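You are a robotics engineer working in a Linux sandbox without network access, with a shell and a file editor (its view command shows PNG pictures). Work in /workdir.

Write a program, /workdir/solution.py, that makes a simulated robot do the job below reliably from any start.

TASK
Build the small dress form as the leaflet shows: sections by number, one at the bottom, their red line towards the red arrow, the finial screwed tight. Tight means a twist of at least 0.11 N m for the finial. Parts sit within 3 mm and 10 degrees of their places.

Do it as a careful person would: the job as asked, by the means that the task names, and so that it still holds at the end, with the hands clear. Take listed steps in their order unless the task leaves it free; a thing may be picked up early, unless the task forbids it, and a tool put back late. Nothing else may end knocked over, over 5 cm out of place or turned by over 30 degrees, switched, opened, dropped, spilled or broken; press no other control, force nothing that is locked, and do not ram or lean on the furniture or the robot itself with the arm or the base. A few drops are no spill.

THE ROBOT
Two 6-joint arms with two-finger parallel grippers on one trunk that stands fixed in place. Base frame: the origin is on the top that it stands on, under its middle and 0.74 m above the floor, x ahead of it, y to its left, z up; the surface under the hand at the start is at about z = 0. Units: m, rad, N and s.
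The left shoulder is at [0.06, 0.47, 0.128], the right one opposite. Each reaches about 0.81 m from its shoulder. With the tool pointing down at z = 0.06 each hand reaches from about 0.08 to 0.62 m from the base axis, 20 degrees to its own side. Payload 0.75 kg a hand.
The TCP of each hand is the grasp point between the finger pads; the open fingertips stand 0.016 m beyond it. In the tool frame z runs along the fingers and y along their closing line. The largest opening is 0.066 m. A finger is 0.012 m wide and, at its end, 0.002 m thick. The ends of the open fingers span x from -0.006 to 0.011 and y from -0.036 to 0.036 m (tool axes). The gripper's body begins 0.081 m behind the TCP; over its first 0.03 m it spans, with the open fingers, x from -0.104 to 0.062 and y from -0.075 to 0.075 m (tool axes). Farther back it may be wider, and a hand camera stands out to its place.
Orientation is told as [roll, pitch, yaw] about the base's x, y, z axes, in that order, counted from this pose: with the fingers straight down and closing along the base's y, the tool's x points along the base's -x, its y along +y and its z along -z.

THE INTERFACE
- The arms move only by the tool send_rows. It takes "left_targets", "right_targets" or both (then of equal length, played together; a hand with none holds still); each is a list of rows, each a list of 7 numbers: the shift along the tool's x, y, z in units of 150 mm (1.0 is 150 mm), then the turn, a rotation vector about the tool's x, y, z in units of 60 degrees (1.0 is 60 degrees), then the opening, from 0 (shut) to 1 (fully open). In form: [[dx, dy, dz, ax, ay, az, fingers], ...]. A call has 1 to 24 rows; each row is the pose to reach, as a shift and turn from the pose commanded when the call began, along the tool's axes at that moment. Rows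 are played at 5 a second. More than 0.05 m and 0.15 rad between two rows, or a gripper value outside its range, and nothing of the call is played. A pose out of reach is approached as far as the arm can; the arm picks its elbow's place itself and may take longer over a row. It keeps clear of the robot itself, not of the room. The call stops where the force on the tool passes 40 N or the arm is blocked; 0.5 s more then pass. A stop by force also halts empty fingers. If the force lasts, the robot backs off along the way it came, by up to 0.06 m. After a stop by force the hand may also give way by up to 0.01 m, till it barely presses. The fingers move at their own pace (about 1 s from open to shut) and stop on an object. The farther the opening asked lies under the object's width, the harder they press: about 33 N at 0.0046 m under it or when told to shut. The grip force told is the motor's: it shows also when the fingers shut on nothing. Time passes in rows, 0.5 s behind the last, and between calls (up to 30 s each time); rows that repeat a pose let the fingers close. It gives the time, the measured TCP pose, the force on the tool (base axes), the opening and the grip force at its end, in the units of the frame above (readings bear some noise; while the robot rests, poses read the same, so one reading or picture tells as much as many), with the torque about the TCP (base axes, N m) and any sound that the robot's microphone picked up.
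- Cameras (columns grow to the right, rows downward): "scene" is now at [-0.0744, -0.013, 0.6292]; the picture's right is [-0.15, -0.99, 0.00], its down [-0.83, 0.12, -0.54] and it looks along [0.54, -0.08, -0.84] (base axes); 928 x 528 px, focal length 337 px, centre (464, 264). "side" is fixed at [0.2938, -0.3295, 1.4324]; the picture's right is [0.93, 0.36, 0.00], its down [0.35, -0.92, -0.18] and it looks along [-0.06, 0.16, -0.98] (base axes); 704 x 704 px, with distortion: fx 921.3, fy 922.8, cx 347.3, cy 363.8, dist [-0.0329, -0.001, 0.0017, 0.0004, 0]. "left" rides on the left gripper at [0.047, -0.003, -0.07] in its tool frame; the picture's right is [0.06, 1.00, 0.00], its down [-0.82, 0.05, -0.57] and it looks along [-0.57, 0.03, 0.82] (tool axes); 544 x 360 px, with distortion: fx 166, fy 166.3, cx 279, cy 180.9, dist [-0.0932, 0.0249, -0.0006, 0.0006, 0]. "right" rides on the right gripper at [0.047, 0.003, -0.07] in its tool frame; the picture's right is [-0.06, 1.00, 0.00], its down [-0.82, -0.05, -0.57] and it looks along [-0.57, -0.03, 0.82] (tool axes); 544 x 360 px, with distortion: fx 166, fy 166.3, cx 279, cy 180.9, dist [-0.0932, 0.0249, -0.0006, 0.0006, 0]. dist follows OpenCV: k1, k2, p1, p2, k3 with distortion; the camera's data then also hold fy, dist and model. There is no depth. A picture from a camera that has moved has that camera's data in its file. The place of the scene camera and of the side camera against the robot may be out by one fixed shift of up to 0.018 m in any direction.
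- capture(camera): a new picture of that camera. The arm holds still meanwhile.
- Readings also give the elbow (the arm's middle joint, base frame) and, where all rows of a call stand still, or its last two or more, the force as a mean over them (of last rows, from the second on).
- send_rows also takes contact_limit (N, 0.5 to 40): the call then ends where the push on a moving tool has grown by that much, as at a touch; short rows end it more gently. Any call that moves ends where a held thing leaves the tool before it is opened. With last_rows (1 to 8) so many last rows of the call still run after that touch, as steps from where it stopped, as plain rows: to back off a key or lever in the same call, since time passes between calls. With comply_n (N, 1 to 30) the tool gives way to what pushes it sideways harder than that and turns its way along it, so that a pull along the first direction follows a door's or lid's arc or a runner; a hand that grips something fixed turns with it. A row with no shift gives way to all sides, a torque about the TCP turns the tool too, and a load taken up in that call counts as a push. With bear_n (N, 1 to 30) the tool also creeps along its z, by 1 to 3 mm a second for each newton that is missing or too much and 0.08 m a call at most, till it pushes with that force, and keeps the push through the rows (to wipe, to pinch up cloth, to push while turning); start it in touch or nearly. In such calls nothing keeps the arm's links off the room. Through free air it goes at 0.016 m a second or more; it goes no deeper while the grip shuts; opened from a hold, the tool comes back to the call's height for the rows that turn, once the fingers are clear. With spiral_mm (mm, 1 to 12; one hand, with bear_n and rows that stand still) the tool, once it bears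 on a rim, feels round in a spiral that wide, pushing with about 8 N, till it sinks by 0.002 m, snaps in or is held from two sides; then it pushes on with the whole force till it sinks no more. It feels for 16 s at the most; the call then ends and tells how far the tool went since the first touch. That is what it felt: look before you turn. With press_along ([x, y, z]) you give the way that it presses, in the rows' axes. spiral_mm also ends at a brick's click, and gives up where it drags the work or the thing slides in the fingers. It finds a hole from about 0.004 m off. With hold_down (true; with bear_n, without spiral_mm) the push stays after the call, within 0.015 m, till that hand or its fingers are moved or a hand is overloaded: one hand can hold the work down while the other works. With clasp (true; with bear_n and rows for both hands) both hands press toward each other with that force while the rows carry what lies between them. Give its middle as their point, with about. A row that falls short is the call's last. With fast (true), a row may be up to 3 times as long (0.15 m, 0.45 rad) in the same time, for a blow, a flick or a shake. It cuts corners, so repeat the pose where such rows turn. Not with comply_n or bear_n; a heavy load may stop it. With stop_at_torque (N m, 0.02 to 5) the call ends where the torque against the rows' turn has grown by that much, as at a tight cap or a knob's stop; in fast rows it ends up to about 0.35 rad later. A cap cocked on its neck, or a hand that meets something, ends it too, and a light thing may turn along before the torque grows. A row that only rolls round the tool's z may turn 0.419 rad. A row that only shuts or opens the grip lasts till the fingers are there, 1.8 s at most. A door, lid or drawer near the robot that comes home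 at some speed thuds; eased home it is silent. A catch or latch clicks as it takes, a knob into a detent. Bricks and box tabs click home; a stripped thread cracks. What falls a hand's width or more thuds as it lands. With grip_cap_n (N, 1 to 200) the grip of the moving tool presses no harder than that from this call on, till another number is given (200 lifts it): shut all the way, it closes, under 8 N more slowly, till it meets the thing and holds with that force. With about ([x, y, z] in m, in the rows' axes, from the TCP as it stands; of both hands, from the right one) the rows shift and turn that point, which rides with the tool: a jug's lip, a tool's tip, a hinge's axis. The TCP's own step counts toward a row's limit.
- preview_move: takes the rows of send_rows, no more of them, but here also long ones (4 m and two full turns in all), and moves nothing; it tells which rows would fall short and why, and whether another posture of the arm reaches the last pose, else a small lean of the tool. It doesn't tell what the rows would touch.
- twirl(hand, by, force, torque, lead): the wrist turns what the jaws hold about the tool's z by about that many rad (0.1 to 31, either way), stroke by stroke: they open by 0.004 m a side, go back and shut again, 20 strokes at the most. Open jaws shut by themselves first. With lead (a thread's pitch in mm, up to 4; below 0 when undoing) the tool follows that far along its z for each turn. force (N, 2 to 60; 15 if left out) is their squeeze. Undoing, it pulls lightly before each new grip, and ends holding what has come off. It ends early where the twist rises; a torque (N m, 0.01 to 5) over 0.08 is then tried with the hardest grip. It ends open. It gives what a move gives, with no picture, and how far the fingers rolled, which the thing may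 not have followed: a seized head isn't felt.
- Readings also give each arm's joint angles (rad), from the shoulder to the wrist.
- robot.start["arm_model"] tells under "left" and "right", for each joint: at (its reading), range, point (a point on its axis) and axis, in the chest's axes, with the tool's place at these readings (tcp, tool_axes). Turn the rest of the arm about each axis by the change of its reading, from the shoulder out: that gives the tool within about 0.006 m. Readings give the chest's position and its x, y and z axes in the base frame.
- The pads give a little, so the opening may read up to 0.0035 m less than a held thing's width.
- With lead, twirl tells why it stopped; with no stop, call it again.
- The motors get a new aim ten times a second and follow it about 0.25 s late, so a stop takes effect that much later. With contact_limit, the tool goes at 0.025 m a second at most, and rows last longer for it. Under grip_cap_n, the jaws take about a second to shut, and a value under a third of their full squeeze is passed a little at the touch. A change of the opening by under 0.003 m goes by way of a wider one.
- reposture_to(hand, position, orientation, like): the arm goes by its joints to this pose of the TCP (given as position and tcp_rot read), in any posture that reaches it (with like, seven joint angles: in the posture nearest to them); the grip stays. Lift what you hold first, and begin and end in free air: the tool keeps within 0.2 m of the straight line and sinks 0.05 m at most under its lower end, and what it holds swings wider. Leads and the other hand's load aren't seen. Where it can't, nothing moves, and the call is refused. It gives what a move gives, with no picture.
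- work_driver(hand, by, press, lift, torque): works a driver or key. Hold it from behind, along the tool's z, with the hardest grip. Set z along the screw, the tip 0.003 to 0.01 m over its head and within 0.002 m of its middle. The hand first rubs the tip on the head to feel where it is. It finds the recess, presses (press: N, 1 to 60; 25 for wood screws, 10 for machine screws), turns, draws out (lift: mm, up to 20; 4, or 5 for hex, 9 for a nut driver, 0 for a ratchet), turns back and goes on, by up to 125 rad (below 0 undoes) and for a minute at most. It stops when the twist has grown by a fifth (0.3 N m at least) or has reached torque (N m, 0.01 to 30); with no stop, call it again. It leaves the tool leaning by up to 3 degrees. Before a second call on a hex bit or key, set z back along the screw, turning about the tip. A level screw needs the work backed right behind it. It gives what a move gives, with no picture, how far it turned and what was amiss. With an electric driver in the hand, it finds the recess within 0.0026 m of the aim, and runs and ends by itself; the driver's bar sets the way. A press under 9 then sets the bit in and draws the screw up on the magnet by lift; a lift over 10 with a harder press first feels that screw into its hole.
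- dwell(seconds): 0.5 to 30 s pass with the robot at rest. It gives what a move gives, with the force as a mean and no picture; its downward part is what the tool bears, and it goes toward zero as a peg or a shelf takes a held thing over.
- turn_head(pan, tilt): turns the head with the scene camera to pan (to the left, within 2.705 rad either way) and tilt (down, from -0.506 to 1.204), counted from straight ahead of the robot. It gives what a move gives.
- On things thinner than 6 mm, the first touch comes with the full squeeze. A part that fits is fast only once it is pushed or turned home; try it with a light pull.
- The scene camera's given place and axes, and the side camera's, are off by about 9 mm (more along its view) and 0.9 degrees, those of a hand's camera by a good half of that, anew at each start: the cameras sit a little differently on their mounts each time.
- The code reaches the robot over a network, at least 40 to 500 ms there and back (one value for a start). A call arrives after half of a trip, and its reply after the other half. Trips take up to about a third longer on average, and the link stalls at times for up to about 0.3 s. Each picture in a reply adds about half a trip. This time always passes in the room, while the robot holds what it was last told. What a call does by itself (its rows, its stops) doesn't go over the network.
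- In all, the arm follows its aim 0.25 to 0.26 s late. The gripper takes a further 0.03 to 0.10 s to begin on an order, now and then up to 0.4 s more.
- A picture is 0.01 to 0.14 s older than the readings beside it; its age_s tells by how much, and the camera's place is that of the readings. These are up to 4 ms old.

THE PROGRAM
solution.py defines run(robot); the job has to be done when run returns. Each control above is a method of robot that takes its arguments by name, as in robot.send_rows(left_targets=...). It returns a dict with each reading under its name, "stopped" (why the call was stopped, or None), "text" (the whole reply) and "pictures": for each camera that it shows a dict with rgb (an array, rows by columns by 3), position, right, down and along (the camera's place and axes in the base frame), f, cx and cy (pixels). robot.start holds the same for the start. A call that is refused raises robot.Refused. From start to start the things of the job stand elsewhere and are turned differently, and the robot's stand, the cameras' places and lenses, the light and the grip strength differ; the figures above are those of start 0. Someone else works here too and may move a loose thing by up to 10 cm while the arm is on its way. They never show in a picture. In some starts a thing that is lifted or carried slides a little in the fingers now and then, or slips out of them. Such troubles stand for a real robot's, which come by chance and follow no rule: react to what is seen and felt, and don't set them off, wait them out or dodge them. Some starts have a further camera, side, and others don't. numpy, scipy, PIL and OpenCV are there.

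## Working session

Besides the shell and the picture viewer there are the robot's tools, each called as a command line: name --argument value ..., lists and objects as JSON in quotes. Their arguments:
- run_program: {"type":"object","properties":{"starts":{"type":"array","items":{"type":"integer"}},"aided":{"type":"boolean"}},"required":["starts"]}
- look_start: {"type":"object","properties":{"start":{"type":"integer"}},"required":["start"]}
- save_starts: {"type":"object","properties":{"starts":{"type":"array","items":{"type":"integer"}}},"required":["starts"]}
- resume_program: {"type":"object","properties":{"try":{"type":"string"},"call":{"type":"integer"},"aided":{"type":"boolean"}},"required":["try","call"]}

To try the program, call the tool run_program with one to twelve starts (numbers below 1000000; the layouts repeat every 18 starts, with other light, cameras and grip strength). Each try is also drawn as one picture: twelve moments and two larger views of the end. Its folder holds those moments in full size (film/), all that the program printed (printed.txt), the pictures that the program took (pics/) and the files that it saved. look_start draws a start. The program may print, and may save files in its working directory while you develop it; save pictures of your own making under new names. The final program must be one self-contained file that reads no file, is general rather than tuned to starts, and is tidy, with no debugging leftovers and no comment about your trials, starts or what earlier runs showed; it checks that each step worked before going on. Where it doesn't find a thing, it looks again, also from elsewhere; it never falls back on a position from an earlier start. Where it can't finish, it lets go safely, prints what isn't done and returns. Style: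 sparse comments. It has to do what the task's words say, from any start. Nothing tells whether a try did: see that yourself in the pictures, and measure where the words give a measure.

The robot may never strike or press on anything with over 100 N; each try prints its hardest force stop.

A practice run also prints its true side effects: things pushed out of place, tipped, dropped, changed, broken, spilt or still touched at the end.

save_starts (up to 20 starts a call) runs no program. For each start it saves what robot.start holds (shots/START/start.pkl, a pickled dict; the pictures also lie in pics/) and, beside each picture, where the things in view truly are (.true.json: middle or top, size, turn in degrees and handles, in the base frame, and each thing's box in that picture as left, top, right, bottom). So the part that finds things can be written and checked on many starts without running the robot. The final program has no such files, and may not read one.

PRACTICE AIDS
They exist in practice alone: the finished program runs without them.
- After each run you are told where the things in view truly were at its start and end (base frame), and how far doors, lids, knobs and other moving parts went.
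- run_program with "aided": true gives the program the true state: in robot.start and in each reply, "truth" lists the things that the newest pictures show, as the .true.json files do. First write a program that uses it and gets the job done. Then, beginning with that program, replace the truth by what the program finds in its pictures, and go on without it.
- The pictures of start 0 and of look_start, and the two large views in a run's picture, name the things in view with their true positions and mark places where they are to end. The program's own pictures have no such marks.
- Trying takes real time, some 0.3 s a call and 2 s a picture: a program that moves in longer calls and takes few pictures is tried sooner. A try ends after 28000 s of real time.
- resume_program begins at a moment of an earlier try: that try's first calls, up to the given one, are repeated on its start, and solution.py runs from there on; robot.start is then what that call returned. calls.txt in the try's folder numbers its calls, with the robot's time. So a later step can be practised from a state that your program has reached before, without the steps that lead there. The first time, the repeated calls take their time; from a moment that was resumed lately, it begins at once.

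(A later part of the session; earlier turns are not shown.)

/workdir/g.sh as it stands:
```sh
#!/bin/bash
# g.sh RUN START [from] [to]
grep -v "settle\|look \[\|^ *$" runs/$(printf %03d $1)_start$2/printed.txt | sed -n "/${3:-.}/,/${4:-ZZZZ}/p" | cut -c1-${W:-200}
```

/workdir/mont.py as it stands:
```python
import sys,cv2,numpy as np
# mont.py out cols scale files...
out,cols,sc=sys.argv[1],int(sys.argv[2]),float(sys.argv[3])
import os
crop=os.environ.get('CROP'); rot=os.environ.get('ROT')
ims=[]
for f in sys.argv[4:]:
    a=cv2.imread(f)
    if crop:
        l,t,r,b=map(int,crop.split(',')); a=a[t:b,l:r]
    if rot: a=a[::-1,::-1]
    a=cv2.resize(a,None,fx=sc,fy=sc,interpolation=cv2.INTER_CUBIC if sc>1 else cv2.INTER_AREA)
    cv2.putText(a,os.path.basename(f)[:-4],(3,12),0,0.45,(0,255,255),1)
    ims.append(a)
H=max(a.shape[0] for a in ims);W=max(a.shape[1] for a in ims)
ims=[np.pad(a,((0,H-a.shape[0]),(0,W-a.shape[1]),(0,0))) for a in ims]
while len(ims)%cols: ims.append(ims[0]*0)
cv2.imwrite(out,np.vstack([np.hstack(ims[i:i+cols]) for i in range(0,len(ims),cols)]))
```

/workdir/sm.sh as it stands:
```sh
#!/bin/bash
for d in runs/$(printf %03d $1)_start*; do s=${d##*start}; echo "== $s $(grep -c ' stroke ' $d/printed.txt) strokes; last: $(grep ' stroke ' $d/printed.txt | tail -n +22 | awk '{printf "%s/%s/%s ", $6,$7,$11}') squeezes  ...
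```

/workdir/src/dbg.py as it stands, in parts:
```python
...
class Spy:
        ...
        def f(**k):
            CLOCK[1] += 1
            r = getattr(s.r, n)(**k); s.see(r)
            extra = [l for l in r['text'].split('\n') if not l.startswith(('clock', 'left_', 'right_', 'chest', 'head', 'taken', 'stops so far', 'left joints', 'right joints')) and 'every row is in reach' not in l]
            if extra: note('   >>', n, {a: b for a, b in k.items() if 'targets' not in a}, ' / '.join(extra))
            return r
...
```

```bash
cd /workdir; ./sm.sh 39 | cut -c1-220; W=230 ./g.sh 39 209 "CHECKPOINT section 7" | head -150
```

```text
== 200 24 strokes; last: 0/-50/-0.10 1/-49/0.16 2/-33/-0.35  squeezes 2
== 203 24 strokes; last: 0/-49/0.01 1/-50/0.22 2/-49/0.16  squeezes 2
== 209 0 strokes; last:  squeezes 0
      1  266   592s v61    >> send_rows {} heard: thud / stopped in row 15 (right hand): the held thing left the tool; the commanded pose is now the
      1 Trying again: the right arm stopped short (stopped in row 15 (right hand): the held thing left the tool; the commanded pose is now the measu
      5 Trying again: the section 7 is not to be found.
      1 Stopped because it went wrong too often. Not done: fitting the section 7, fitting the neck piece, fitting the finial, tightening the finial.
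== 212 25 strokes; last: 0/-50/0.02 0/-50/0.03 1/-40/-0.26 2/-19/-0.27  squeezes 2
== 213 24 strokes; last: 0/-50/-0.02 1/-49/0.19 2/-28/-0.25  squeezes 2
== 214 24 strokes; last: 0/-50/-0.04 1/-50/0.17 2/-36/-0.31  squeezes 2
      1 Trying again: the section 2 has slipped in the fingers.
== 215 25 strokes; last: 0/-50/0.00 0/-49/0.03 1/-46/-0.29 2/-27/-0.26  squeezes 2
      1   53   148s v21 rejected right lean 56
      1 Trying again: the right arm stopped short (out of reach).
== 216 24 strokes; last: 0/-50/-0.07 1/-48/0.21 2/-36/-0.30  squeezes 2
== 217 25 strokes; last: 0/-50/0.01 1/-49/0.19 1/-49/0.08 2/-17/-0.35  squeezes 2
== 218 24 strokes; last: 0/-50/0.00 1/-50/0.18 2/-48/0.14  squeezes 2
== 219 24 strokes; last: 0/-50/0.02 1/-49/0.27 2/-49/0.28  squeezes 2
== 220 24 strokes; last: 0/-50/-0.04 1/-49/0.16 2/-49/0.21  squeezes 2
 258   573s v60 CHECKPOINT section 7
 259   573s v60 plan section 7 [-133.1 -124.0 19.9] yaw 153.3 tilt 0.2 right lean 42 pick None
 261   579s v61 inspect section 7 0.55 0.54 <1.2 0.3 -0.3 y-1 t0/0> own <1.3 0.3 -0.5 y-1 t1/0>
 264   586s v61 gripped 49.3 [0.5 -1.0 -0.1] <0.6 0.2 -0.3 y-1 t1/0>
 266   592s v61    >> send_rows {} heard: thud / stopped in row 15 (right hand): the held thing left the tool; the commanded pose is now the measured one
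Trying again: the right arm stopped short (stopped in row 15 (right hand): the held thing left the tool; the commanded pose is now the measured one).
 266   592s v61 TROUBLE (true [-49.0 -280.0 29.0] yaw 93 tilt 136)
 272   604s v63 PLACED section 6 0.48 [0.9 -0.6 -0.3 | 0.0 0.0 0.2] true <0.3 -1.1 -0.0 y-1 t0/0> pole (true [-50.0 0.0 143.0] yaw -90 tilt 0)
 272   604s v63 strays 19 [-43.3 -275.2] ['section 7']
 272   604s v63 CHECKPOINT section 7
 276   613s v65 PLACED section 7 0.12 [0.5 -0.2 3.4 | 0.0 0.0 -1.1] true <22.7 -271.2 -206.0 y-152 t0/180> pole (true [-50.0 0.0 143.0] yaw -90 tilt 0)
 276   613s v65 strays 20 [-43.3 -275.2] ['section 7']
 277   613s v66 strays 20 [-43.3 -275.2] ['section 7']
 279   617s v67 strays 21 [-43.3 -275.2] ['section 7']
 281   620s v68 strays 17 [-43.3 -260.7] ['section 7']
 283   624s v69 strays 17 [-43.3 -260.7] ['section 7']
 285   627s v70 strays 17 [-43.3 -260.7] ['section 7']
 287   630s v71 strays 17 [-43.3 -260.7] ['section 7']
 289   634s v72 strays 17 [-43.3 -260.7] ['section 7']
 291   637s v73 strays 17 [-43.3 -260.7] ['section 7']
 293   640s v74 strays 17 [-43.3 -260.7] ['section 7']
 296   646s v75 strays 17 [-43.3 -260.7] ['section 7']
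 298   649s v76 strays 17 [-43.3 -260.7] ['section 7']
 300   652s v77 strays 17 [-43.3 -260.7] ['section 7']
 302   656s v78 strays 17 [-43.3 -260.7] ['section 7']
 304   660s v79 strays 17 [-43.3 -260.7] ['section 7']
 305   660s v80 strays 17 [-43.3 -260.7] ['section 7']
Trying again: the section 7 is not to be found.
 306   664s v80 TROUBLE (true [-28.0 -271.0 20.0] yaw 119 tilt 180)
 310   672s v82 PLACED section 6 0.48 [0.8 -0.7 -0.3 | 0.0 0.0 0.3] true <0.3 -1.1 -0.0 y-1 t0/0> pole (true [-50.0 0.0 143.0] yaw -90 tilt 0)
 310   672s v82 strays 19 [-43.3 -275.2] ['section 7']
 310   672s v82 CHECKPOINT section 7
 314   680s v84 PLACED section 7 0.13 [0.8 1.5 2.6 | 0.0 0.0 2.6] true <22.7 -271.2 -206.0 y-152 t0/180> pole (true [-50.0 0.0 143.0] yaw -90 tilt 0)
 314   680s v84 strays 19 [-43.3 -275.2] ['section 7']
 315   680s v85 strays 19 [-43.3 -275.2] ['section 7']
 317   684s v86 strays 20 [-43.3 -260.7] ['section 7']
 319   687s v87 strays 17 [-43.3 -260.7] ['section 7']
 321   691s v88 strays 17 [-43.3 -260.7] ['section 7']
 323   694s v89 strays 17 [-43.3 -260.7] ['section 7']
 325   697s v90 strays 17 [-43.3 -260.7] ['section 7']
 327   701s v91 strays 17 [-43.3 -260.7] ['section 7']
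 329   704s v92 strays 17 [-43.3 -260.7] ['section 7']
 331   707s v93 strays 17 [-43.3 -260.7] ['section 7']
 334   713s v94 strays 17 [-43.3 -260.7] ['section 7']
 336   716s v95 strays 17 [-43.3 -260.7] ['section 7']
 338   719s v96 strays 17 [-43.3 -260.7] ['section 7']
 340   723s v97 strays 17 [-43.3 -260.7] ['section 7']
 342   726s v98 strays 17 [-43.3 -260.7] ['section 7']
 343   726s v99 strays 17 [-43.3 -260.7] ['section 7']
Trying again: the section 7 is not to be found.
 344   731s v99 TROUBLE (true [-28.0 -271.0 20.0] yaw 119 tilt 180)
 348   738s v101 PLACED section 6 0.49 [0.9 -0.5 -0.6 | 0.0 0.0 0.2] true <0.3 -1.1 -0.0 y-1 t0/0> pole (true [-50.0 0.0 143.0] yaw -90 tilt 0)
 348   738s v101 strays 19 [-43.3 -275.2] ['section 7']
 348   738s v101 CHECKPOINT section 7
 352   747s v103 PLACED section 7 0.14 [0.7 -0.9 2.5 | 0.0 0.0 1.0] true <22.7 -271.2 -206.0 y-152 t0/180> pole (true [-50.0 0.0 143.0] yaw -90 tilt 0)
 352   747s v103 strays 19 [-43.3 -275.2] ['section 7']
 353   747s v104 strays 19 [-43.3 -275.2] ['section 7']
 355   750s v105 strays 21 [-43.3 -275.2] ['section 7']
 357   754s v106 strays 17 [-43.3 -260.7] ['section 7']
 359   757s v107 strays 17 [-43.3 -260.7] ['section 7']
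 361   761s v108 strays 17 [-43.3 -260.7] ['section 7']
 363   764s v109 strays 17 [-43.3 -260.7] ['section 7']
 365   768s v110 strays 17 [-43.3 -260.7] ['section 7']
 367   771s v111 strays 17 [-43.3 -260.7] ['section 7']
 369   773s v112 strays 17 [-43.3 -260.7] ['section 7']
 372   780s v113 strays 17 [-43.3 -260.7] ['section 7']
 374   783s v114 strays 17 [-43.3 -260.7] ['section 7']
 376   786s v115 strays 17 [-43.3 -260.7] ['section 7']
 378   790s v116 strays 17 [-43.3 -260.7] ['section 7']
 380   794s v117 strays 17 [-43.3 -260.7] ['section 7']
 381   794s v118 strays 17 [-43.3 -260.7] ['section 7']
Trying again: the section 7 is not to be found.
 382   798s v118 TROUBLE (true [-28.0 -271.0 20.0] yaw 119 tilt 180)
 386   805s v120 PLACED section 6 0.49 [0.7 -0.6 -0.5 | 0.0 0.0 0.5] true <0.3 -1.1 -0.0 y-1 t0/0> pole (true [-50.0 0.0 143.0] yaw -90 tilt 0)
 386   805s v120 strays 19 [-43.3 -275.2] ['section 7']
 386   805s v120 CHECKPOINT section 7
 390   814s v122 PLACED section 7 0.14 [-0.1 0.0 2.8 | 0.0 0.0 4.7] true <22.7 -271.2 -206.0 y-152 t0/180> pole (true [-50.0 0.0 143.0] yaw -90 tilt 0)
 390   814s v122 strays 19 [-43.3 -275.2] ['section 7']
 391   814s v123 strays 19 [-43.3 -275.2] ['section 7']
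 393   818s v124 strays 21 [-43.3 -275.2] ['section 7']
 395   820s v125 strays 17 [-43.3 -260.7] ['section 7']
 397   824s v126 strays 17 [-43.3 -260.7] ['section 7']
 399   828s v127 survey section 7 0.32 <3.8 -8.0 0.2 y-4 t0/180>
 399   828s v127 strays 17 [-43.3 -260.7] ['section 7']
 401   831s v128 strays 17 [-43.3 -260.7] ['section 7']
 403   835s v129 strays 17 [-43.3 -260.7] ['section 7']
 405   838s v130 strays 17 [-43.3 -260.7] ['section 7']
 407   840s v131 strays 17 [-43.3 -260.7] ['section 7']
 410   847s v132 strays 17 [-43.3 -260.7] ['section 7']
 412   850s v133 strays 17 [-43.3 -260.7] ['section 7']
 414   854s v134 strays 17 [-43.3 -260.7] ['section 7']
 416   857s v135 strays 17 [-43.3 -260.7] ['section 7']
 418   861s v136 strays 17 [-43.3 -260.7] ['section 7']
 419   861s v137 strays 17 [-43.3 -260.7] ['section 7']
Trying again: the section 7 is not to be found.
 420   865s v137 TROUBLE (true [-28.0 -271.0 20.0] yaw 119 tilt 180)
 424   873s v139 PLACED section 6 0.49 [0.9 -0.6 -0.6 | 0.0 0.0 0.3] true <0.3 -1.1 -0.0 y-1 t0/0> pole (true [-50.0 0.0 143.0] yaw -90 tilt 0)
 424   873s v139 strays 19 [-43.3 -275.2] ['section 7']
 424   873s v139 CHECKPOINT section 7
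 428   881s v141 PLACED section 7 0.13 [0.9 -0.3 3.1 | 0.0 0.0 0.7] true <22.7 -271.2 -206.0 y-152 t0/180> pole (true [-50.0 0.0 143.0] yaw -90 tilt 0)
 428   881s v141 strays 19 [-43.3 -275.2] ['section 7']
 429   881s v142 strays 20 [-43.3 -275.2] ['section 7']
 431   885s v143 strays 21 [-43.3 -275.2] ['section 7']
 433   888s v144 strays 17 [-43.3 -260.7] ['section 7']
 435   892s v145 strays 17 [-43.3 -260.7] ['section 7']
 437   895s v146 survey section 7 0.31 <5.7 -7.7 0.2 y-1 t0/180>
 437   895s v146 strays 17 [-43.3 -260.7] ['section 7']
 439   898s v147 strays 17 [-43.3 -260.7] ['section 7']
 441   902s v148 strays 17 [-43.3 -260.7] ['section 7']
 443   906s v149 strays 17 [-43.3 -260.7] ['section 7']
 445   908s v150 strays 17 [-43.3 -260.7] ['section 7']
 448   914s v151 strays 17 [-43.3 -260.7] ['section 7']
 450   917s v152 strays 17 [-43.3 -260.7] ['section 7']
 452   920s v153 strays 17 [-43.3 -260.7] ['section 7']
 454   924s v154 strays 17 [-43.3 -260.7] ['section 7']
 456   927s v155 strays 17 [-43.3 -260.7] ['section 7']
 457   927s v156 strays 17 [-43.3 -260.7] ['section 7']
Trying again: the section 7 is not to be found.
 458   931s v156 TROUBLE (true [-28.0 -271.0 20.0] yaw 119 tilt 180)
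 462   939s v158 PLACED section 6 0.49 [0.9 -0.6 -0.5 | 0.0 0.0 0.2] true <0.3 -1.1 -0.0 y-1 t0/0> pole (true [-50.0 0.0 143.0] yaw -90 tilt 0)
 462   939s v158 strays 19 [-43.3 -275.2] ['section 7']
Stopped because it went wrong too often. Not done: fitting the section 7, fitting the neck piece, fitting the finial, tightening the finial.
 462   939s v158 END po<0.2 -0.2 -0.5 t0/0> sp<0.2 -0.2 -0.0 t0/0> se<0.3 -0.2 -0.0 y-1 t0/0> se<0.3 -0.2 -0.0 y0 t0/0> se<0.0 -0.2 -0.0 y-1 t0/0> se<0.6 -1.1 0.0 y-1 t0/0> se<-0.2 -0.1 -0.0 y1 t0/0> se<0.3 -1.1 -0.0 y-1 t0/0> se<
                                                                                                                                                                                                                                      
```

```bash
cd /workdir && W=230 ./g.sh 39 203 "CHECKPOINT pole" "CHECKPOINT spacer"; sed -n 33,60p runs/039_start203/calls.txt
```

```text
  32    99s v16 CHECKPOINT pole
  33    99s v16 plan pole [70.7 160.7 132.5] yaw 0.0 tilt 0.0 left lean 54 pick None
  38   111s v17 gripped 9.2 [1.0 -1.0 -0.6] <0.5 2.3 -0.5 t0/1>
  43   116s v19 in hand 0.65 [0.7 -3.0 -1.5 | 1.4 0.4 -0.0] err <1.8 -0.7 -1.6 t1/1> gap 9.2
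  47   138s v19 left probe [0.4 -0.2 -12.1 | 0.3 0.0 0.0] at [-50.0 4.2 98.2] lag [1.3 -2.4 4.3 | -0.2 -0.5 0.0] F [-0.1 -0.5  2.1] T [ 0.06 -0.09  0.1 ] gap 9.2
  48   140s v19 left push [0.8 -1.0 -25.4 | -0.1 0.4 0.1] at [-49.2 3.9 85.0] lag [2.2 -2.9 8.9 | -0.7 -0.2 0.1] F [-1.8  2.9  7.8] T [ 0.29 -0.07  0.08] gap 9.2
  54   151s v21 PLACED pole 0.58 [1.0 -0.3 -0.0 | 0.2 0.5 0.0] true <0.2 0.3 -0.5 t0/0> pole (true [-50.0 0.0 143.0] yaw -90 tilt 0)
  54   151s v21 CHECKPOINT spacer
33 100.3 s preview_move
34 104.6 s send_rows
35 104.8 s capture
36 106.8 s send_rows
37 108.9 s send_rows
38 110.6 s send_rows
39 112.3 s send_rows
40 114.5 s send_rows
41 116.0 s send_rows
42 116.2 s capture
43 116.5 s capture
44 130.1 s send_rows
45 132.6 s send_rows
46 135.1 s send_rows
47 137.6 s send_rows
48 139.9 s send_rows
49 142.5 s send_rows
50 144.0 s send_rows
51 146.8 s send_rows
52 146.9 s capture
53 150.7 s send_rows
54 150.9 s capture
55 151.9 s preview_move
56 157.4 s send_rows
57 158.6 s send_rows
58 158.7 s capture
59 160.9 s send_rows
60 163.1 s send_rows
```

```bash
cd /workdir && ls runs/039_start203/pics | sed -n 38,52p | tr '\n' ' '; P=runs/038_start203/pics; Q=runs/039_start203/pics; CROP=330,80,630,330 python3 mont.py v/a203.png 3 2 $P/057_scene.png $Q/057_scene.png $P/061_scene.png;  python3 mont.py v/b203.png 2 1.3 $P/055_left.png $Q/055_left.png
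```

```text
047_left.png 055_left.json 055_left.png 056_scene.json 056_scene.png 068_left.json 068_left.png 070_scene.json 070_scene.png 074_right.json 074_right.png 083_right.json 083_right.png 084_scene.json 084_scene.png [ WARN:0@0.032] global loadsave.cpp:275 findDecoder imread_('runs/039_start203/pics/057_scene.png'): can't open/read file: check file path/integrity
Traceback (most recent call last):
  File "/workdir/mont.py", line 10, in <module>
    l,t,r,b=map(int,crop.split(',')); a=a[t:b,l:r]
                                        ~^^^^^^^^^
TypeError: 'NoneType' object is not subscriptable
```

View /workdir/v/a203.png

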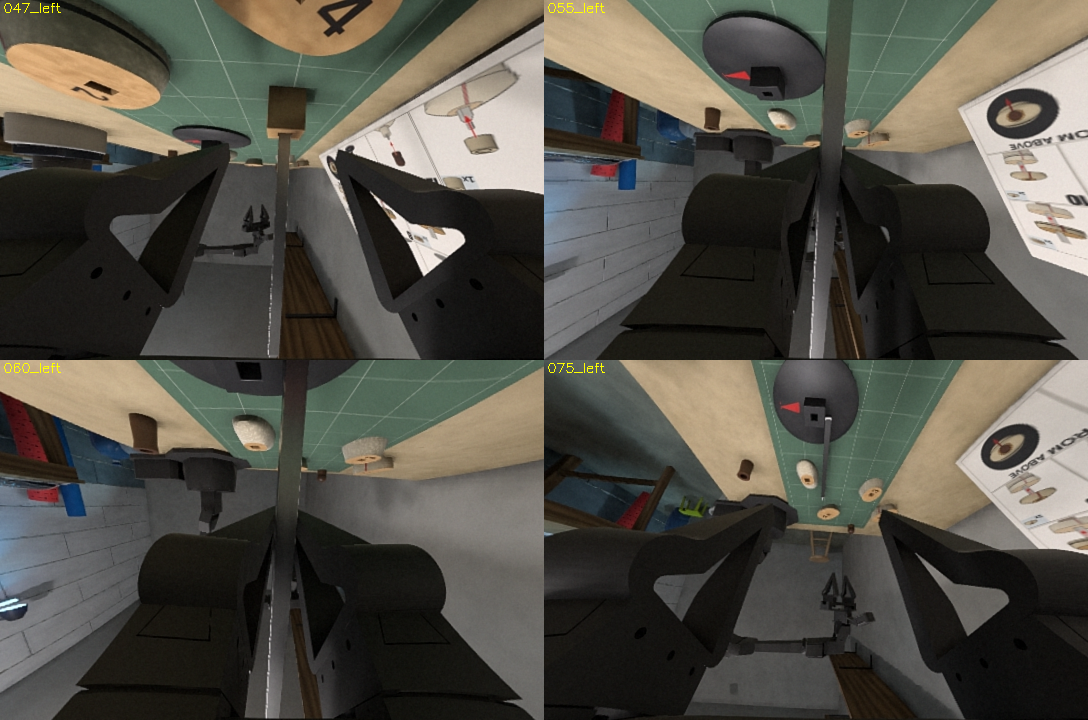

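View /workdir/v/b203.png

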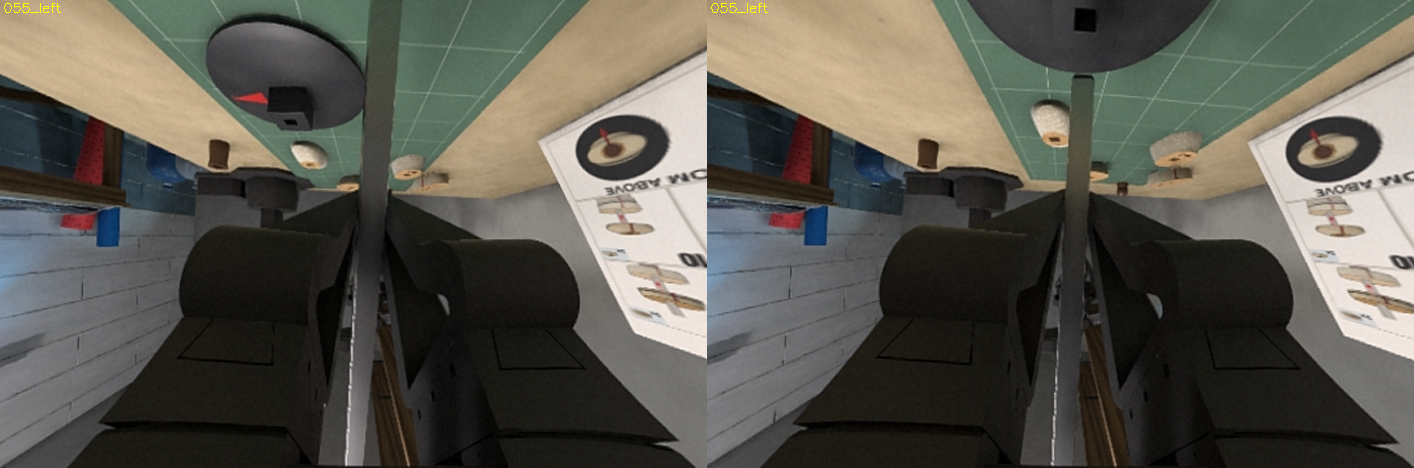

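```bash
cd /workdir && P=runs/038_start203/pics; Q=runs/039_start203/pics; CROP=330,80,630,330 python3 mont.py v/a203.png 3 2 $P/057_scene.png $Q/056_scene.png $P/061_scene.png; cat $P/055_left.json $Q/055_left.json | tr -d ' \n'
```

```text
{"position":[0.2827,0.0897,0.14],"right":[0.9989,0.0451,-0.0102],"down":[0.0106,-0.0059,0.9999],"along":[0.0451,-0.999,-0.0064],"f":166.0,"cx":279.0,"cy":180.9,"fy":166.3,"dist":[-0.0932,0.0249,-0.0006,0.0006,0],"model":"radial","age_s":0.046}{"position":[0.2803,0.0893,0.1401],"right":[0.9989,0.0441,-0.0157],"down":[0.016,-0.0069,0.9998],"along":[0.044,-0.999,-0.0077],"f":166.0,"cx":279.0,"cy":180.9,"fy":166.3,"dist":[-0.0932,0.0249,-0.0006,0.0006,0],"model":"radial","age_s":0.037}
```

View /workdir/v/a203.png

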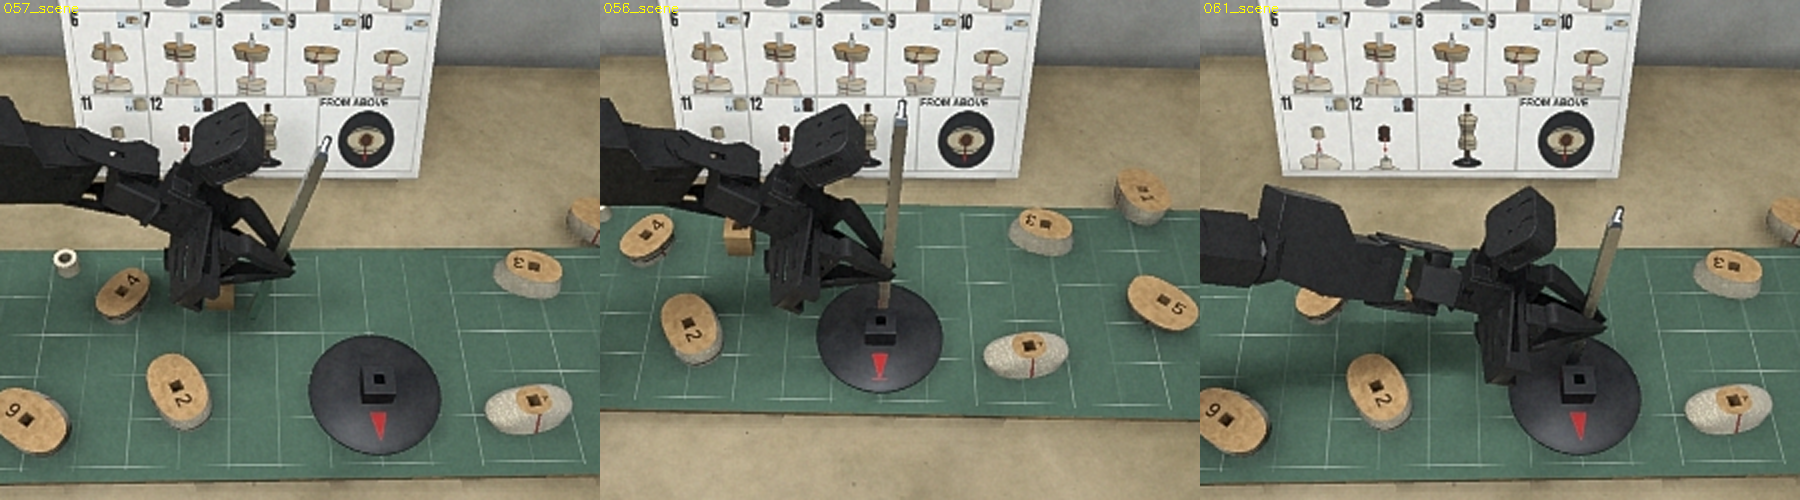

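```bash
cd /workdir && sed -n 250,300p runs/038_start209/calls.txt | tr '\n' ';'; echo; ls runs/038_start209/pics | grep png | sed -n 58,76p | tr '\n' ' '; echo; grep -c capture runs/038_start209/calls.txt; awk '/capture/{n++; if(n>=56&&n<=70) print n,$1,$2}' runs/038_start209/calls.txt | tr '\n' ';'; echo; for d in runs/0{22,30,31,34,37,39}_start*; do awk -v d=$d '/CHECKPOINT/{p=$5" "$6} /gripped/{g=$0} /left the tool/&&/>>/{print d, p, "|", substr(g,1,60), "|", $1,$2, substr($0,index($0,"row"),8), (index($0,"thud")?"THUD":"")} /slipped in the/{print d,p,"SLID",h} /in hand/{h=$0}' $d/printed.txt; done | cut -c1-230
```

```text
250 562.2 s send_rows;251 564.1 s send_rows;252 564.3 s capture;253 568.3 s send_rows;254 568.6 s capture;255 569.5 s preview_move;256 574.4 s send_rows;257 574.7 s capture;258 577.0 s send_rows;259 579.1 s send_rows;260 581.4 s send_rows;261 583.1 s send_rows;262 589.3 s send_rows;263 591.2 s send_rows;264 591.5 s capture;265 591.9 s capture;266 596.3 s send_rows;267 598.5 s send_rows;268 601.7 s send_rows;269 603.3 s send_rows;270 606.7 s send_rows;271 610.8 s send_rows;272 611.0 s capture;273 614.7 s send_rows;274 615.0 s capture;275 619.6 s send_rows;276 619.8 s capture;277 623.4 s send_rows;278 623.7 s capture;279 628.2 s send_rows;280 628.4 s capture;281 632.1 s send_rows;282 632.3 s capture;283 636.9 s send_rows;284 637.1 s capture;285 640.8 s send_rows;286 641.0 s capture;287 645.6 s send_rows;288 645.9 s capture;289 649.5 s send_rows;290 649.8 s capture;291 654.3 s send_rows;292 654.5 s capture;293 658.2 s send_rows;294 658.5 s capture;295 663.1 s send_rows;296 663.3 s capture;297 667.0 s send_rows;298 667.2 s capture;299 672.1 s send_rows;300 672.4 s capture;
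263_left.png 270_left.png 271_scene.png 284_left.png 287_scene.png 290_right.png 297_right.png 298_scene.png 305_right.png 307_scene.png 309_right.png 311_scene.png 313_right.png 315_scene.png 317_right.png 319_scene.png 321_right.png 323_scene.png 325_right.png 
208
56 239 537.6;57 252 564.3;58 254 568.6;59 257 574.7;60 264 591.5;61 265 591.9;62 272 611.0;63 274 615.0;64 276 619.8;65 278 623.7;66 280 628.4;67 282 632.3;68 284 637.1;69 286 641.0;70 288 645.9;
runs/022_start19 section 7 SLID  304   610s v66 in hand 0.28 [-1.7 -0.8 -4.2 | 2.4 -1.9 0.6] err <2.3 0.1 -0.8 y-1 t3/9> gap 44.2
runs/022_start19 section 7 SLID  341   682s v77 in hand 0.32 [-2.3 -2.0 -3.7 | -1.8 -2.8 -0.2] err <1.5 -1.4 0.8 y-2 t3/11> gap 43.7
runs/022_start25 section 1 SLID  103   248s v30 in hand 0.38 [0.4 -4.9 5.7 | 4.6 -2.0 -0.8] err <0.8 -0.0 -0.3 y-1 t4/5> gap 52.8
runs/022_start25 section 5 SLID  237   528s v58 in hand 0.43 [0.1 -3.1 4.0 | -25.4 -0.9 1.4] err <1.5 -0.5 0.2 y1 t26/27> gap 53.4
runs/022_start34 section 1 SLID   86   217s v29 in hand 0.32 [-0.0 -4.5 6.1 | 2.4 -0.0 -0.5] err <0.6 -0.6 1.2 y-1 t1/3> gap 52.8
runs/022_start6 section 7 |  312   650s v64 gripped 45.7 [0.4 -0.6 0.7] <-0.7 0.2 0.0 y- | 314 656s rows {}  
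runs/022_start6 section 7 SLID  332   692s v69 in hand 0.29 [-3.7 -0.4 -4.4 | 0.5 -4.2 -1.5] err <0.9 0.2 -0.4 y-3 t4/10> gap 43.6
runs/031_start101 section 3 SLID  170   385s v43 in hand 0.34 [0.8 -1.6 -3.9 | -1.8 3.4 0.3] err <0.5 -0.1 -0.5 y1 t4/4> gap 47.2
runs/031_start115 section 5 SLID  212   473s v53 in hand 0.46 [-0.0 -3.2 1.5 | -18.9 0.3 2.0] err <1.9 0.3 0.5 y2 t20/22> gap 55.2
runs/034_start121 section 1 SLID  104   238s v31 in hand 0.34 [0.8 -4.9 5.0 | 2.6 -0.9 -0.9] err <0.5 -0.8 0.2 y0 t2/3> gap 52.9
runs/037_start133 section 5 SLID  221   463s v55 in hand 0.44 [0.1 -4.8 2.1 | -22.0 -0.5 0.9] err <1.9 0.1 -0.0 y0 t23/22> gap 54.9
runs/037_start133 section 6 |  275   558s v68 gripped 56.7 [-0.6 -0.1 0.2] <1.1 0.3 0.1 y1 | 276 560s rows {}  
runs/039_start209 section 7 |  264   586s v61 gripped 49.3 [0.5 -1.0 -0.1] <0.6 0.2 -0.3 y | 266 592s rows {}  THUD
runs/039_start214 section 2 SLID  118   291s v34 in hand 0.44 [0.7 0.4 6.6 | -0.6 -0.0 0.6] err <1.0 0.1 0.3 y2 t1/1> gap 55.4
```

```bash
cd /workdir && P=runs/038_start209/pics; ROT=1 python3 mont.py v/a.png 3 1.15 $P/290_right.png $P/297_right.png $P/305_right.png; for d in runs/0{30,31,34,37,39}_start*; do awk -v d=$d '/CHECKPOINT/{p=$5" "$6} p=="section 7"&&/gripped/{g=$2" "$5" "$6" "$7" "$8" "$9" "$10" "$11} p=="section 7"&&/in hand/{print d, g, "|", $2, substr($0,index($0,"in hand")+8)}' $d/printed.txt; done | cut -c6-190
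```

```text
030_start104 618s 49.8 [0.4 -0.7 -0.9] <0.4 -0.3 0.1 | 628s 0.31 [0.5 -1.2 0.9 | -1.4 -0.4 -1.6] err <0.5 -0.5 0.4 y-2 t2/1> gap 49.8
030_start105 557s 49.8 [-0.3 -0.0 0.8] <0.2 0.6 0.3 | 566s 0.44 [0.3 -0.6 0.3 | 0.1 -0.6 -0.4] err <1.3 -0.5 -0.8 y-2 t1/1> gap 49.6
030_start108 568s 48.5 [1.2 -0.3 -0.3] <0.3 -0.6 -0.1 | 579s 0.38 [-0.4 0.4 0.4 | -0.1 0.1 0.8] err <0.7 0.9 0.1 y-0 t0/0> gap 48.5
030_start112 497s 49.6 [-0.1 -0.3 0.4] <0.8 -0.2 0.1 | 506s 0.42 [0.2 -0.1 0.4 | -0.4 0.1 0.0] err <0.1 0.6 -0.4 y-1 t1/1> gap 49.6
030_start123 522s 49.5 [0.7 1.5 -0.8] <0.3 0.0 0.4 | 529s 0.46 [0.2 -0.2 -0.1 | -0.2 0.1 -0.3] err <0.4 1.0 0.1 y-1 t1/1> gap 49.5
030_start125 625s 49.5 [-0.6 0.2 0.8] <1.2 1.3 -0.3 | 631s 0.43 [-0.1 -0.7 0.8 | 0.3 -0.2 -0.0] err <1.3 0.7 -0.0 y-1 t1/1> gap 49.5
030_start135 608s 49.3 [0.2 0.1 -1.4] <0.2 -0.1 0.2 | 615s 0.43 [0.1 -0.2 -0.3 | -0.9 0.1 -0.7] err <0.4 0.3 0.2 y-0 t2/2> gap 49.3
030_start139 662s 49.6 [-0.2 2.4 0.1] <0.1 0.5 0.2 | 668s 0.33 [1.1 -1.3 0.3 | -6.4 0.8 0.9] err <1.8 -0.4 -0.0 y-0 t7/1> gap 49.6
030_start152 522s 49.5 [-0.4 -1.1 0.5] <0.7 -0.2 -0.1 | 529s 0.35 [0.1 -0.8 0.3 | -0.0 -0.5 -0.0] err <0.8 0.7 -0.2 y-1 t0/1> gap 49.5
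030_start156 658s 49.4 [-0.8 -0.8 0.5] <0.8 0.5 -0.0 | 664s 0.40 [-0.1 -0.7 1.2 | -2.5 0.3 1.3] err <1.3 0.0 0.9 y-1 t3/1> gap 49.4
030_start41 559s 49.4 [-0.4 2.0 0.2] <-0.1 0.4 0.0 | 564s 0.41 [0.1 0.4 0.2 | -0.3 0.3 1.4] err <2.1 0.6 -0.8 y-1 t1/1> gap 49.4
031_start100 606s 48.3 [1.3 -1.0 1.1] <0.1 0.1 0.1 | 612s 0.38 [0.5 -0.9 0.1 | 0.4 -0.0 -0.9] err <1.5 0.9 -1.0 y-2 t0/1> gap 48.3
031_start101 670s 49.0 [-0.2 0.0 1.5] <1.0 0.5 -0.3 | 680s 0.44 [-0.1 -1.0 0.4 | -0.6 -0.5 0.1] err <1.5 0.6 -0.6 y0 t1/1> gap 48.6
031_start102 571s 49.3 [2.3 -1.3 -1.1] <-0.5 1.0 0.0 | 577s 0.37 [-0.0 -0.4 1.3 | -3.9 0.0 0.3] err <1.2 -0.2 -0.2 y-2 t5/1> gap 49.3
031_start103 578s 49.6 [0.1 -0.9 -0.2] <0.7 -0.4 0.1 | 584s 0.37 [0.2 -0.8 1.3 | -3.6 0.7 0.6] err <1.1 0.3 0.2 y-1 t4/1> gap 49.6
031_start106 513s 49.7 [0.1 1.2 -0.3] <-0.1 -0.3 0.2 | 519s 0.41 [0.4 -0.7 0.4 | -0.2 0.0 -0.7] err <1.0 0.7 0.0 y-2 t1/1> gap 49.7
031_start107 748s 49.5 [0.1 -0.4 -0.6] <0.7 0.3 0.1 | 754s 0.42 [0.3 0.5 0.3 | 0.2 0.2 0.8] err <1.3 0.8 -0.6 y-1 t0/1> gap 49.5
031_start109 676s 49.6 [-0.2 0.9 -0.6] <0.5 0.1 0.1 | 686s 0.38 [0.1 -1.0 0.5 | -0.6 -0.5 -2.5] err <1.0 -0.2 -0.1 y-2 t1/1> gap 49.3
031_start110 509s 49.0 [0.1 -1.1 0.6] <1.2 -0.3 -0.2 | 517s 0.38 [0.0 0.9 0.9 | -5.2 -0.1 0.7] err <0.6 2.5 -0.1 y-1 t5/1> gap 49.0
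031_start111 574s 49.5 [-0.5 0.1 0.1] <-0.2 1.0 0.2 | 580s 0.37 [-0.2 -1.2 0.4 | -0.7 -0.1 -0.8] err <1.5 -0.1 -0.6 y-1 t1/1> gap 49.5
031_start114 645s 49.7 [-0.1 0.7 0.6] <-0.0 -0.0 0.1 | 651s 0.41 [-0.4 -0.1 0.7 | -0.5 -0.2 1.7] err <0.7 -0.3 0.4 y-0 t1/1> gap 49.7
031_start115 674s 49.6 [0.3 -0.4 -0.5] <0.1 1.0 -0.1 | 679s 0.46 [0.2 0.5 0.4 | -0.3 -0.3 0.1] err <1.5 0.8 -0.1 y-1 t1/1> gap 49.4
031_start116 585s 49.3 [-0.1 0.3 -0.2] <1.0 0.2 -0.3 | 592s 0.34 [-0.2 -0.5 0.3 | 0.5 -0.1 0.4] err <1.0 0.2 -0.3 y-1 t1/1> gap 49.3
034_start113 668s 49.6 [-0.5 -0.3 0.2] <0.4 0.2 0.3 | 674s 0.43 [-0.1 0.6 0.3 | -2.3 -0.2 0.2] err <2.2 -0.2 -0.5 y-0 t3/1> gap 49.6
034_start117 580s 49.4 [-0.4 0.9 -0.8] <0.3 -0.1 0.2 | 587s 0.40 [0.3 -0.3 0.3 | -2.2 -0.2 -0.4] err <0.2 0.9 -0.3 y0 t3/3> gap 49.4
034_start118 580s 49.4 [-1.0 1.4 1.0] <0.3 0.7 0.1 | 586s 0.37 [-0.0 -1.0 0.1 | -1.0 0.2 0.7] err <-0.0 0.0 0.3 y-1 t1/1> gap 49.3
034_start120 618s 49.4 [-1.0 0.1 0.3] <0.3 0.7 0.1 | 624s 0.38 [0.7 -0.9 1.1 | -3.9 0.1 0.1] err <1.8 0.2 0.4 y-1 t4/1> gap 49.4
034_start121 644s 49.3 [0.8 1.9 -0.6] <0.4 0.5 0.0 | 650s 0.36 [-0.3 0.9 0.7 | -4.5 -0.0 0.8] err <0.8 1.9 -0.1 y-0 t5/1> gap 49.3
034_start122 570s 49.7 [0.2 -0.0 0.0] <0.1 0.2 -0.0 | 581s 0.35 [0.1 -0.6 0.6 | -1.6 0.1 -0.4] err <0.6 -0.3 -0.7 y-1 t2/0> gap 49.7
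034_start124 517s 49.1 [1.5 0.5 -1.4] <0.3 0.3 0.1 | 523s 0.38 [0.1 -0.6 0.4 | -0.4 -0.9 -0.6] err <0.9 0.4 0.1 y-2 t2/1> gap 49.1
034_start127 646s 49.4 [0.0 2.2 -0.4] <0.6 -0.0 -0.2 | 656s 0.33 [-0.9 -0.3 -0.5 | -0.1 -1.9 -1.2] err <0.7 0.6 -1.2 y-1 t2/3> gap 48.3
034_start128 584s 49.3 [-0.1 -0.4 -0.1] <1.1 -0.1 -0.3 | 592s 0.35 [-0.2 -2.4 0.7 | -0.6 0.8 -0.9] err <1.3 -0.5 -0.1 y-2 t2/1> gap 49.3
034_start129 613s 49.8 [-0.5 -1.1 0.3] <0.3 -0.0 0.3 | 619s 0.40 [-0.1 -0.1 0.3 | -0.8 -0.1 0.4] err <1.6 0.2 -0.7 y-1 t1/1> gap 49.6
034_start130 480s 49.3 [-0.5 1.2 0.4] <0.4 0.4 -0.1 | 490s 0.43 [0.1 -1.5 0.6 | -0.3 -0.3 -0.1] err <0.5 0.5 -0.6 y-1 t1/1> gap 49.3
037_start126 655s 49.0 [0.2 0.8 0.1] <0.5 -0.4 -0.2 | 665s 0.40 [-0.1 -1.1 0.7 | -0.6 -0.1 -0.3] err <0.7 0.5 -0.2 y-1 t0/0> gap 49.0
037_start131 576s 49.5 [-1.0 -0.3 1.2] <0.7 -0.0 0.2 | 581s 0.44 [0.3 -0.0 0.8 | -2.8 -0.0 0.8] err <1.5 -0.7 -0.5 y-1 t3/1> gap 49.5
037_start132 720s 49.5 [-0.4 1.3 0.9] <0.7 -0.0 0.1 | 726s 0.36 [-0.4 -0.5 0.5 | -0.1 -0.8 0.3] err <0.9 -0.1 0.1 y-1 t1/1> gap 49.5
037_start133 678s 49.2 [-0.6 -1.0 0.6] <0.4 0.9 0.1 | 683s 0.49 [-0.1 0.1 0.2 | -0.2 -0.8 1.7] err <1.7 0.9 -0.3 y-0 t1/1> gap 49.2
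037_start134 551s 48.8 [0.4 0.1 -0.0] <0.5 0.5 0.3 | 558s 0.39 [-0.3 -1.1 0.2 | -0.7 0.1 0.5] err <1.0 0.0 -0.1 y-1 t1/1> gap 48.8
037_start136 560s 49.3 [0.5 0.1 -0.3] <0.1 0.3 -0.0 | 566s 0.39 [0.1 -0.6 0.1 | 0.1 -0.7 1.0] err <0.5 0.7 -0.8 y-1 t1/1> gap 49.3
037_start137 581s 49.6 [0.3 -1.1 0.9] <0.4 0.4 0.0 | 591s 0.37 [0.1 -1.0 1.3 | -3.6 0.2 0.5] err <1.7 -0.3 0.2 y1 t3/0> gap 49.6
037_start140 561s 49.8 [-0.2 -2.2 0.0] <-0.0 -0.6 -0.3 | 570s 0.36 [-0.1 -0.7 0.6 | -0.9 -0.1 -0.9] err <0.6 -0.1 0.1 y-1 t1/1> gap 49.6
037_start143 695s 49.4 [0.8 -2.8 -0.8] <0.4 0.1 0.1 | 701s 0.40 [-0.0 0.0 0.5 | -0.6 -0.2 1.0] err <1.4 -0.1 -0.9 y-1 t1/1> gap 49.3
037_start144 589s 49.6 [0.2 -0.3 -1.4] <0.2 -0.4 -0.1 | 600s 0.36 [-0.1 -0.8 0.4 | -0.7 -0.1 -0.5] err <0.7 -0.2 0.3 y-2 t1/1> gap 49.6
037_start145 655s 49.0 [-1.3 -0.3 1.1] <0.2 -0.2 0.1 | 665s 0.38 [-0.2 -1.0 0.3 | -1.5 0.3 -1.7] err <0.9 -0.6 -0.2 y-2 t1/0> gap 48.6
037_start146 562s 49.5 [0.1 0.4 0.0] <0.8 0.2 -0.0 | 570s 0.36 [-0.8 -1.1 -0.6 | -0.6 -1.5 -0.5] err <0.8 -0.1 0.2 y-2 t1/2> gap 48.4
039_start200 607s 49.3 [0.2 0.1 -0.0] <0.9 -0.5 -0.1 | 616s 0.39 [-0.7 -0.6 0.4 | -3.8 -0.4 0.3] err <0.7 -0.1 -0.1 y-0 t4/2> gap 48.6
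039_start203 628s 49.3 [-0.6 2.0 0.9] <0.8 0.5 0.1 | 634s 0.45 [-1.0 0.2 -0.4 | -0.6 -1.7 0.9] err <1.3 -0.2 -0.7 y-1 t2/3> gap 48.4
039_start212 636s 49.6 [1.0 -0.7 -1.1] <-0.4 -0.6 -0.1 | 647s 0.37 [-0.2 -0.1 0.5 | 0.0 0.3 -1.1] err <0.4 0.2 -0.2 y-2 t1/1> gap 49.6
039_start213 535s 49.6 [0.2 -0.1 -0.2] <-0.3 0.1 0.2 | 542s 0.41 [0.2 -0.7 0.1 | 0.1 -0.8 -0.3] err <0.5 0.0 -0.8 y-2 t1/1> gap 49.6
039_start214 606s 49.5 [0.2 -1.4 -0.8] <0.7 0.4 0.2 | 612s 0.45 [0.4 -1.0 0.4 | -0.8 -0.0 -0.3] err <1.3 -0.1 -0.5 y-2 t1/2> gap 49.5
039_start215 699s 49.3 [-1.3 1.5 0.6] <0.3 0.7 0.1 | 705s 0.41 [0.1 -0.0 0.3 | -0.7 -0.3 0.9] err <1.8 0.7 0.2 y-1 t2/1> gap 49.3
039_start216 619s 49.7 [-0.4 0.4 -0.1] <1.0 -0.2 -0.3 | 630s 0.38 [-0.1 -1.7 1.3 | -0.6 -0.2 -1.0] err <0.5 -0.0 0.7 y-1 t0/0> gap 49.4
039_start217 699s 49.3 [0.7 -3.2 -0.7] <0.9 0.8 -0.0 | 705s 0.38 [-0.1 -0.4 0.5 | -0.3 -0.2 1.1] err <1.1 0.5 -0.3 y-1 t1/1> gap 49.3
039_start218 621s 49.0 [0.1 -0.5 1.0] <0.6 0.1 0.2 | 630s 0.39 [0.0 -0.4 0.5 | -0.5 -0.2 0.4] err <1.1 -0.0 -0.3 y0 t1/1> gap 49.0
039_start219 572s 49.6 [-0.2 0.7 0.6] <0.4 0.5 -0.1 | 578s 0.42 [-0.2 -0.0 0.6 | -0.2 -0.2 1.1] err <0.9 0.1 -0.9 y-1 t1/1> gap 49.6
039_start220 511s 49.3 [-0.1 0.2 0.1] <1.0 -0.8 -0.2 | 520s 0.37 [-0.1 -1.5 0.7 | -1.4 0.0 -0.5] err <1.0 -0.3 0.1 y-1 t2/1> gap 49.3
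```

View /workdir/v/a.png

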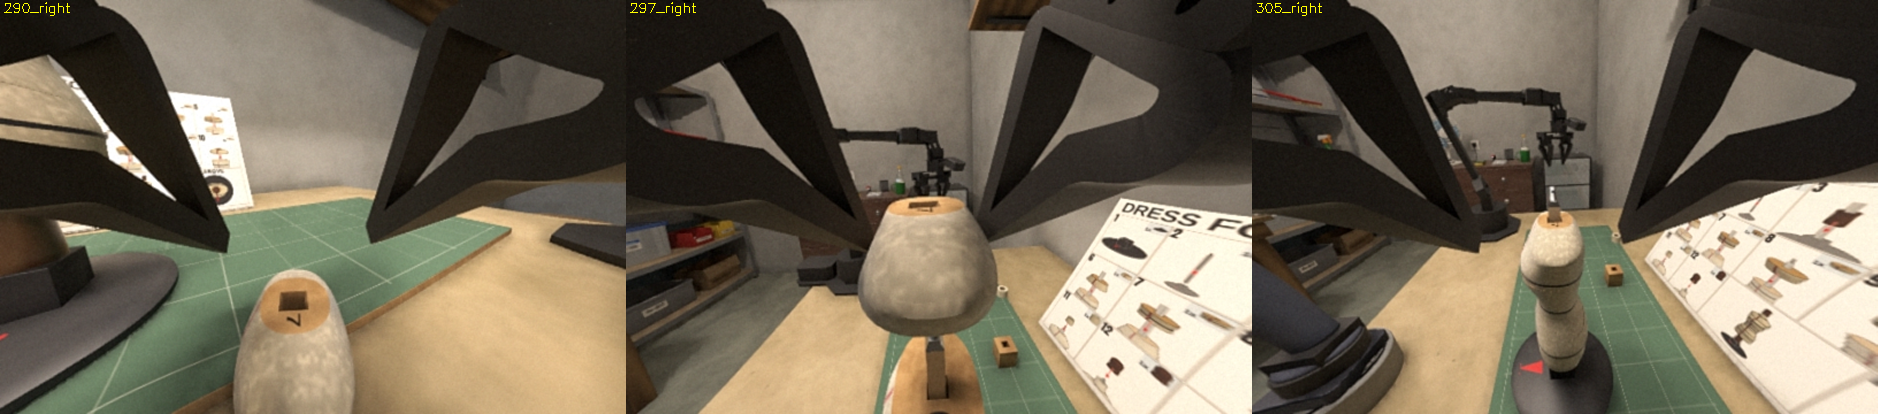

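```bash
cd /workdir && cat > pc.sh <<'E'
#!/bin/bash
# pc.sh RUN START from_call to_call : calls with picture names
d=runs/$(printf %03d $1)_start$2
python3 - $d $3 $4 <<'P'
import sys,os
d,a,b=sys.argv[1],int(sys.argv[2]),int(sys.argv[3])
pics=iter(sorted(f[:-4] for f in os.listdir(d+'/pics') if f.endswith('png') and not f.startswith('000')))
for l in open(d+'/calls.txt'):
    w=l.split(); n=next(pics) if w[3]=='capture' else w[3][:4]
    if a<=int(w[0])<=b: print(w[0],'%.0f'%float(w[1]),n,end='; ')
P
E
chmod +x pc.sh; ./pc.sh 38 200 310 470; echo; echo;  ./pc.sh 38 200 660 740
```

```text
310 717 344_left; 311 719 send; 312 722 send; 313 723 send; 314 725 send; 315 729 send; 316 730 350_left; 317 730 351_scene; 318 734 send; 319 736 send; 320 738 send; 321 740 send; 322 743 send; 323 745 send; 324 748 send; 325 750 send; 326 752 send; 327 754 send; 328 756 send; 329 756 363_left; 330 760 send; 331 761 365_scene; 332 762 prev; 333 768 send; 334 769 send; 335 770 369_right; 336 772 send; 337 774 send; 338 776 send; 339 778 send; 340 778 374_scene; 341 784 send; 342 786 send; 343 788 send; 344 790 send; 345 790 379_right; 346 791 380_scene; 347 794 381_scene; 348 796 send; 349 798 send; 350 800 send; 351 801 send; 352 805 send; 353 809 send; 354 810 388_right; 355 814 send; 356 814 390_scene; 357 815 prev; 358 819 send; 359 819 393_right; 360 821 prev; 361 823 send; 362 823 396_right; 363 825 prev; 364 828 send; 365 828 399_right; 366 833 send; 367 833 401_scene; 368 836 prev; 369 841 send; 370 842 send; 371 843 405_right; 372 849 send; 373 850 407_scene; 374 852 turn; 375 852 409_scene; 376 856 turn; 377 856 411_scene; 378 860 send; 379 860 413_left; 380 866 send; 381 867 prev; 382 872 send; 383 873 417_right; 384 878 send; 385 880 turn; 386 880 420_scene; 387 883 turn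; 388 883 422_scene; 389 887 turn; 390 887 424_scene; 391 891 send; 392 891 426_left; 393 896 send; 394 897 prev; 395 902 send; 396 902 430_right; 397 908 send; 398 910 turn; 399 910 433_scene; 400 912 turn; 401 913 435_scene; 402 916 turn; 403 916 437_scene; 404 920 send; 405 921 439_left; 406 927 send; 407 927 prev; 408 933 send; 409 935 send; 410 935 444_right; 411 942 send; 412 943 send; 413 944 turn; 414 945 448_scene; 415 948 turn; 416 948 450_scene; 417 951 turn; 418 951 452_scene; 419 955 send; 420 955 454_left; 421 960 send; 422 961 prev; 423 967 send; 424 967 458_right; 425 969 send; 426 975 send; 427 979 send; 428 979 462_right; 429 983 send; 430 985 turn; 431 985 465_scene; 432 990 send; 433 990 467_right; 434 994 send; 435 994 469_scene; 436 995 470_scene; 437 997 turn; 438 998 472_scene; 439 1001 turn; 440 1001 474_scene; 441 1005 send; 442 1005 476_left; 443 1009 send; 444 1010 prev; 445 1015 send; 446 1016 480_right; 447 1021 send; 448 1023 turn; 449 1023 483_scene; 450 1025 turn; 451 1026 485_scene; 452 1029 turn; 453 1029 487_scene; 454 1032 send; 455 1033 489_left; 456 1037 send; 457 1038 prev; 458 1043 send; 459 1044 493_right; 460 1049 send; 461 1051 turn; 462 1051 496_scene; 463 1053 turn; 464 1054 498_scene; 465 1056 turn; 466 1057 500_scene; 467 1060 send; 468 1061 502_left; 469 1065 send; 470 1065 prev; 

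660 1499 694_right; 661 1504 prev; 662 1510 send; 663 1512 send; 664 1513 698_right; 665 1519 send; 666 1519 700_scene; 667 1522 turn; 668 1522 702_scene; 669 1525 turn; 670 1525 704_scene; 671 1529 send; 672 1529 706_left; 673 1534 send; 674 1534 708_left; 675 1539 send; 676 1539 710_left; 677 1544 send; 678 1544 712_left; 679 1549 send; 680 1550 714_left; 681 1553 turn; 682 1554 716_scene; 683 1558 send; 684 1561 send; 685 1561 719_right; 686 1565 prev; 687 1570 send; 688 1570 722_right; 689 1572 send; 690 1575 send; 691 1577 send; 692 1579 send; 693 1581 send; 694 1586 send; 695 1586 729_right; 696 1586 730_scene; 697 1590 send; 698 1590 732_right; 699 1590 733_scene; 700 1593 734_scene; 701 1597 send; 702 1599 send; 703 1601 send; 704 1602 send; 705 1606 send; 706 1610 send; 707 1611 741_right; 708 1615 send; 709 1615 743_scene; 710 1616 prev; 711 1621 send; 712 1622 746_right; 713 1624 send; 714 1626 send; 715 1628 send; 716 1630 send; 717 1635 send; 718 1635 752_right; 719 1636 753_scene; 720 1639 send; 721 1639 755_right; 722 1640 756_scene; 723 1642 757_scene; 724 1646 send; 725 1648 send; 726 1650 send; 727 1651 send; 728 1655 send; 729 1660 send; 730 1660 764_right; 731 1664 send; 732 1664 766_scene; 
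```

```bash
cd /workdir && P=runs/038_start200/pics; ROT=1 python3 mont.py v/a.png 3 1.1 $P/{369,379,393,396,399,405,722,729,752}_right.png; CROP=420,100,700,300 python3 mont.py v/b.png 3 2.2 $P/{365,374,380,390,730,743}_scene.png
```

```text
(no output)
```

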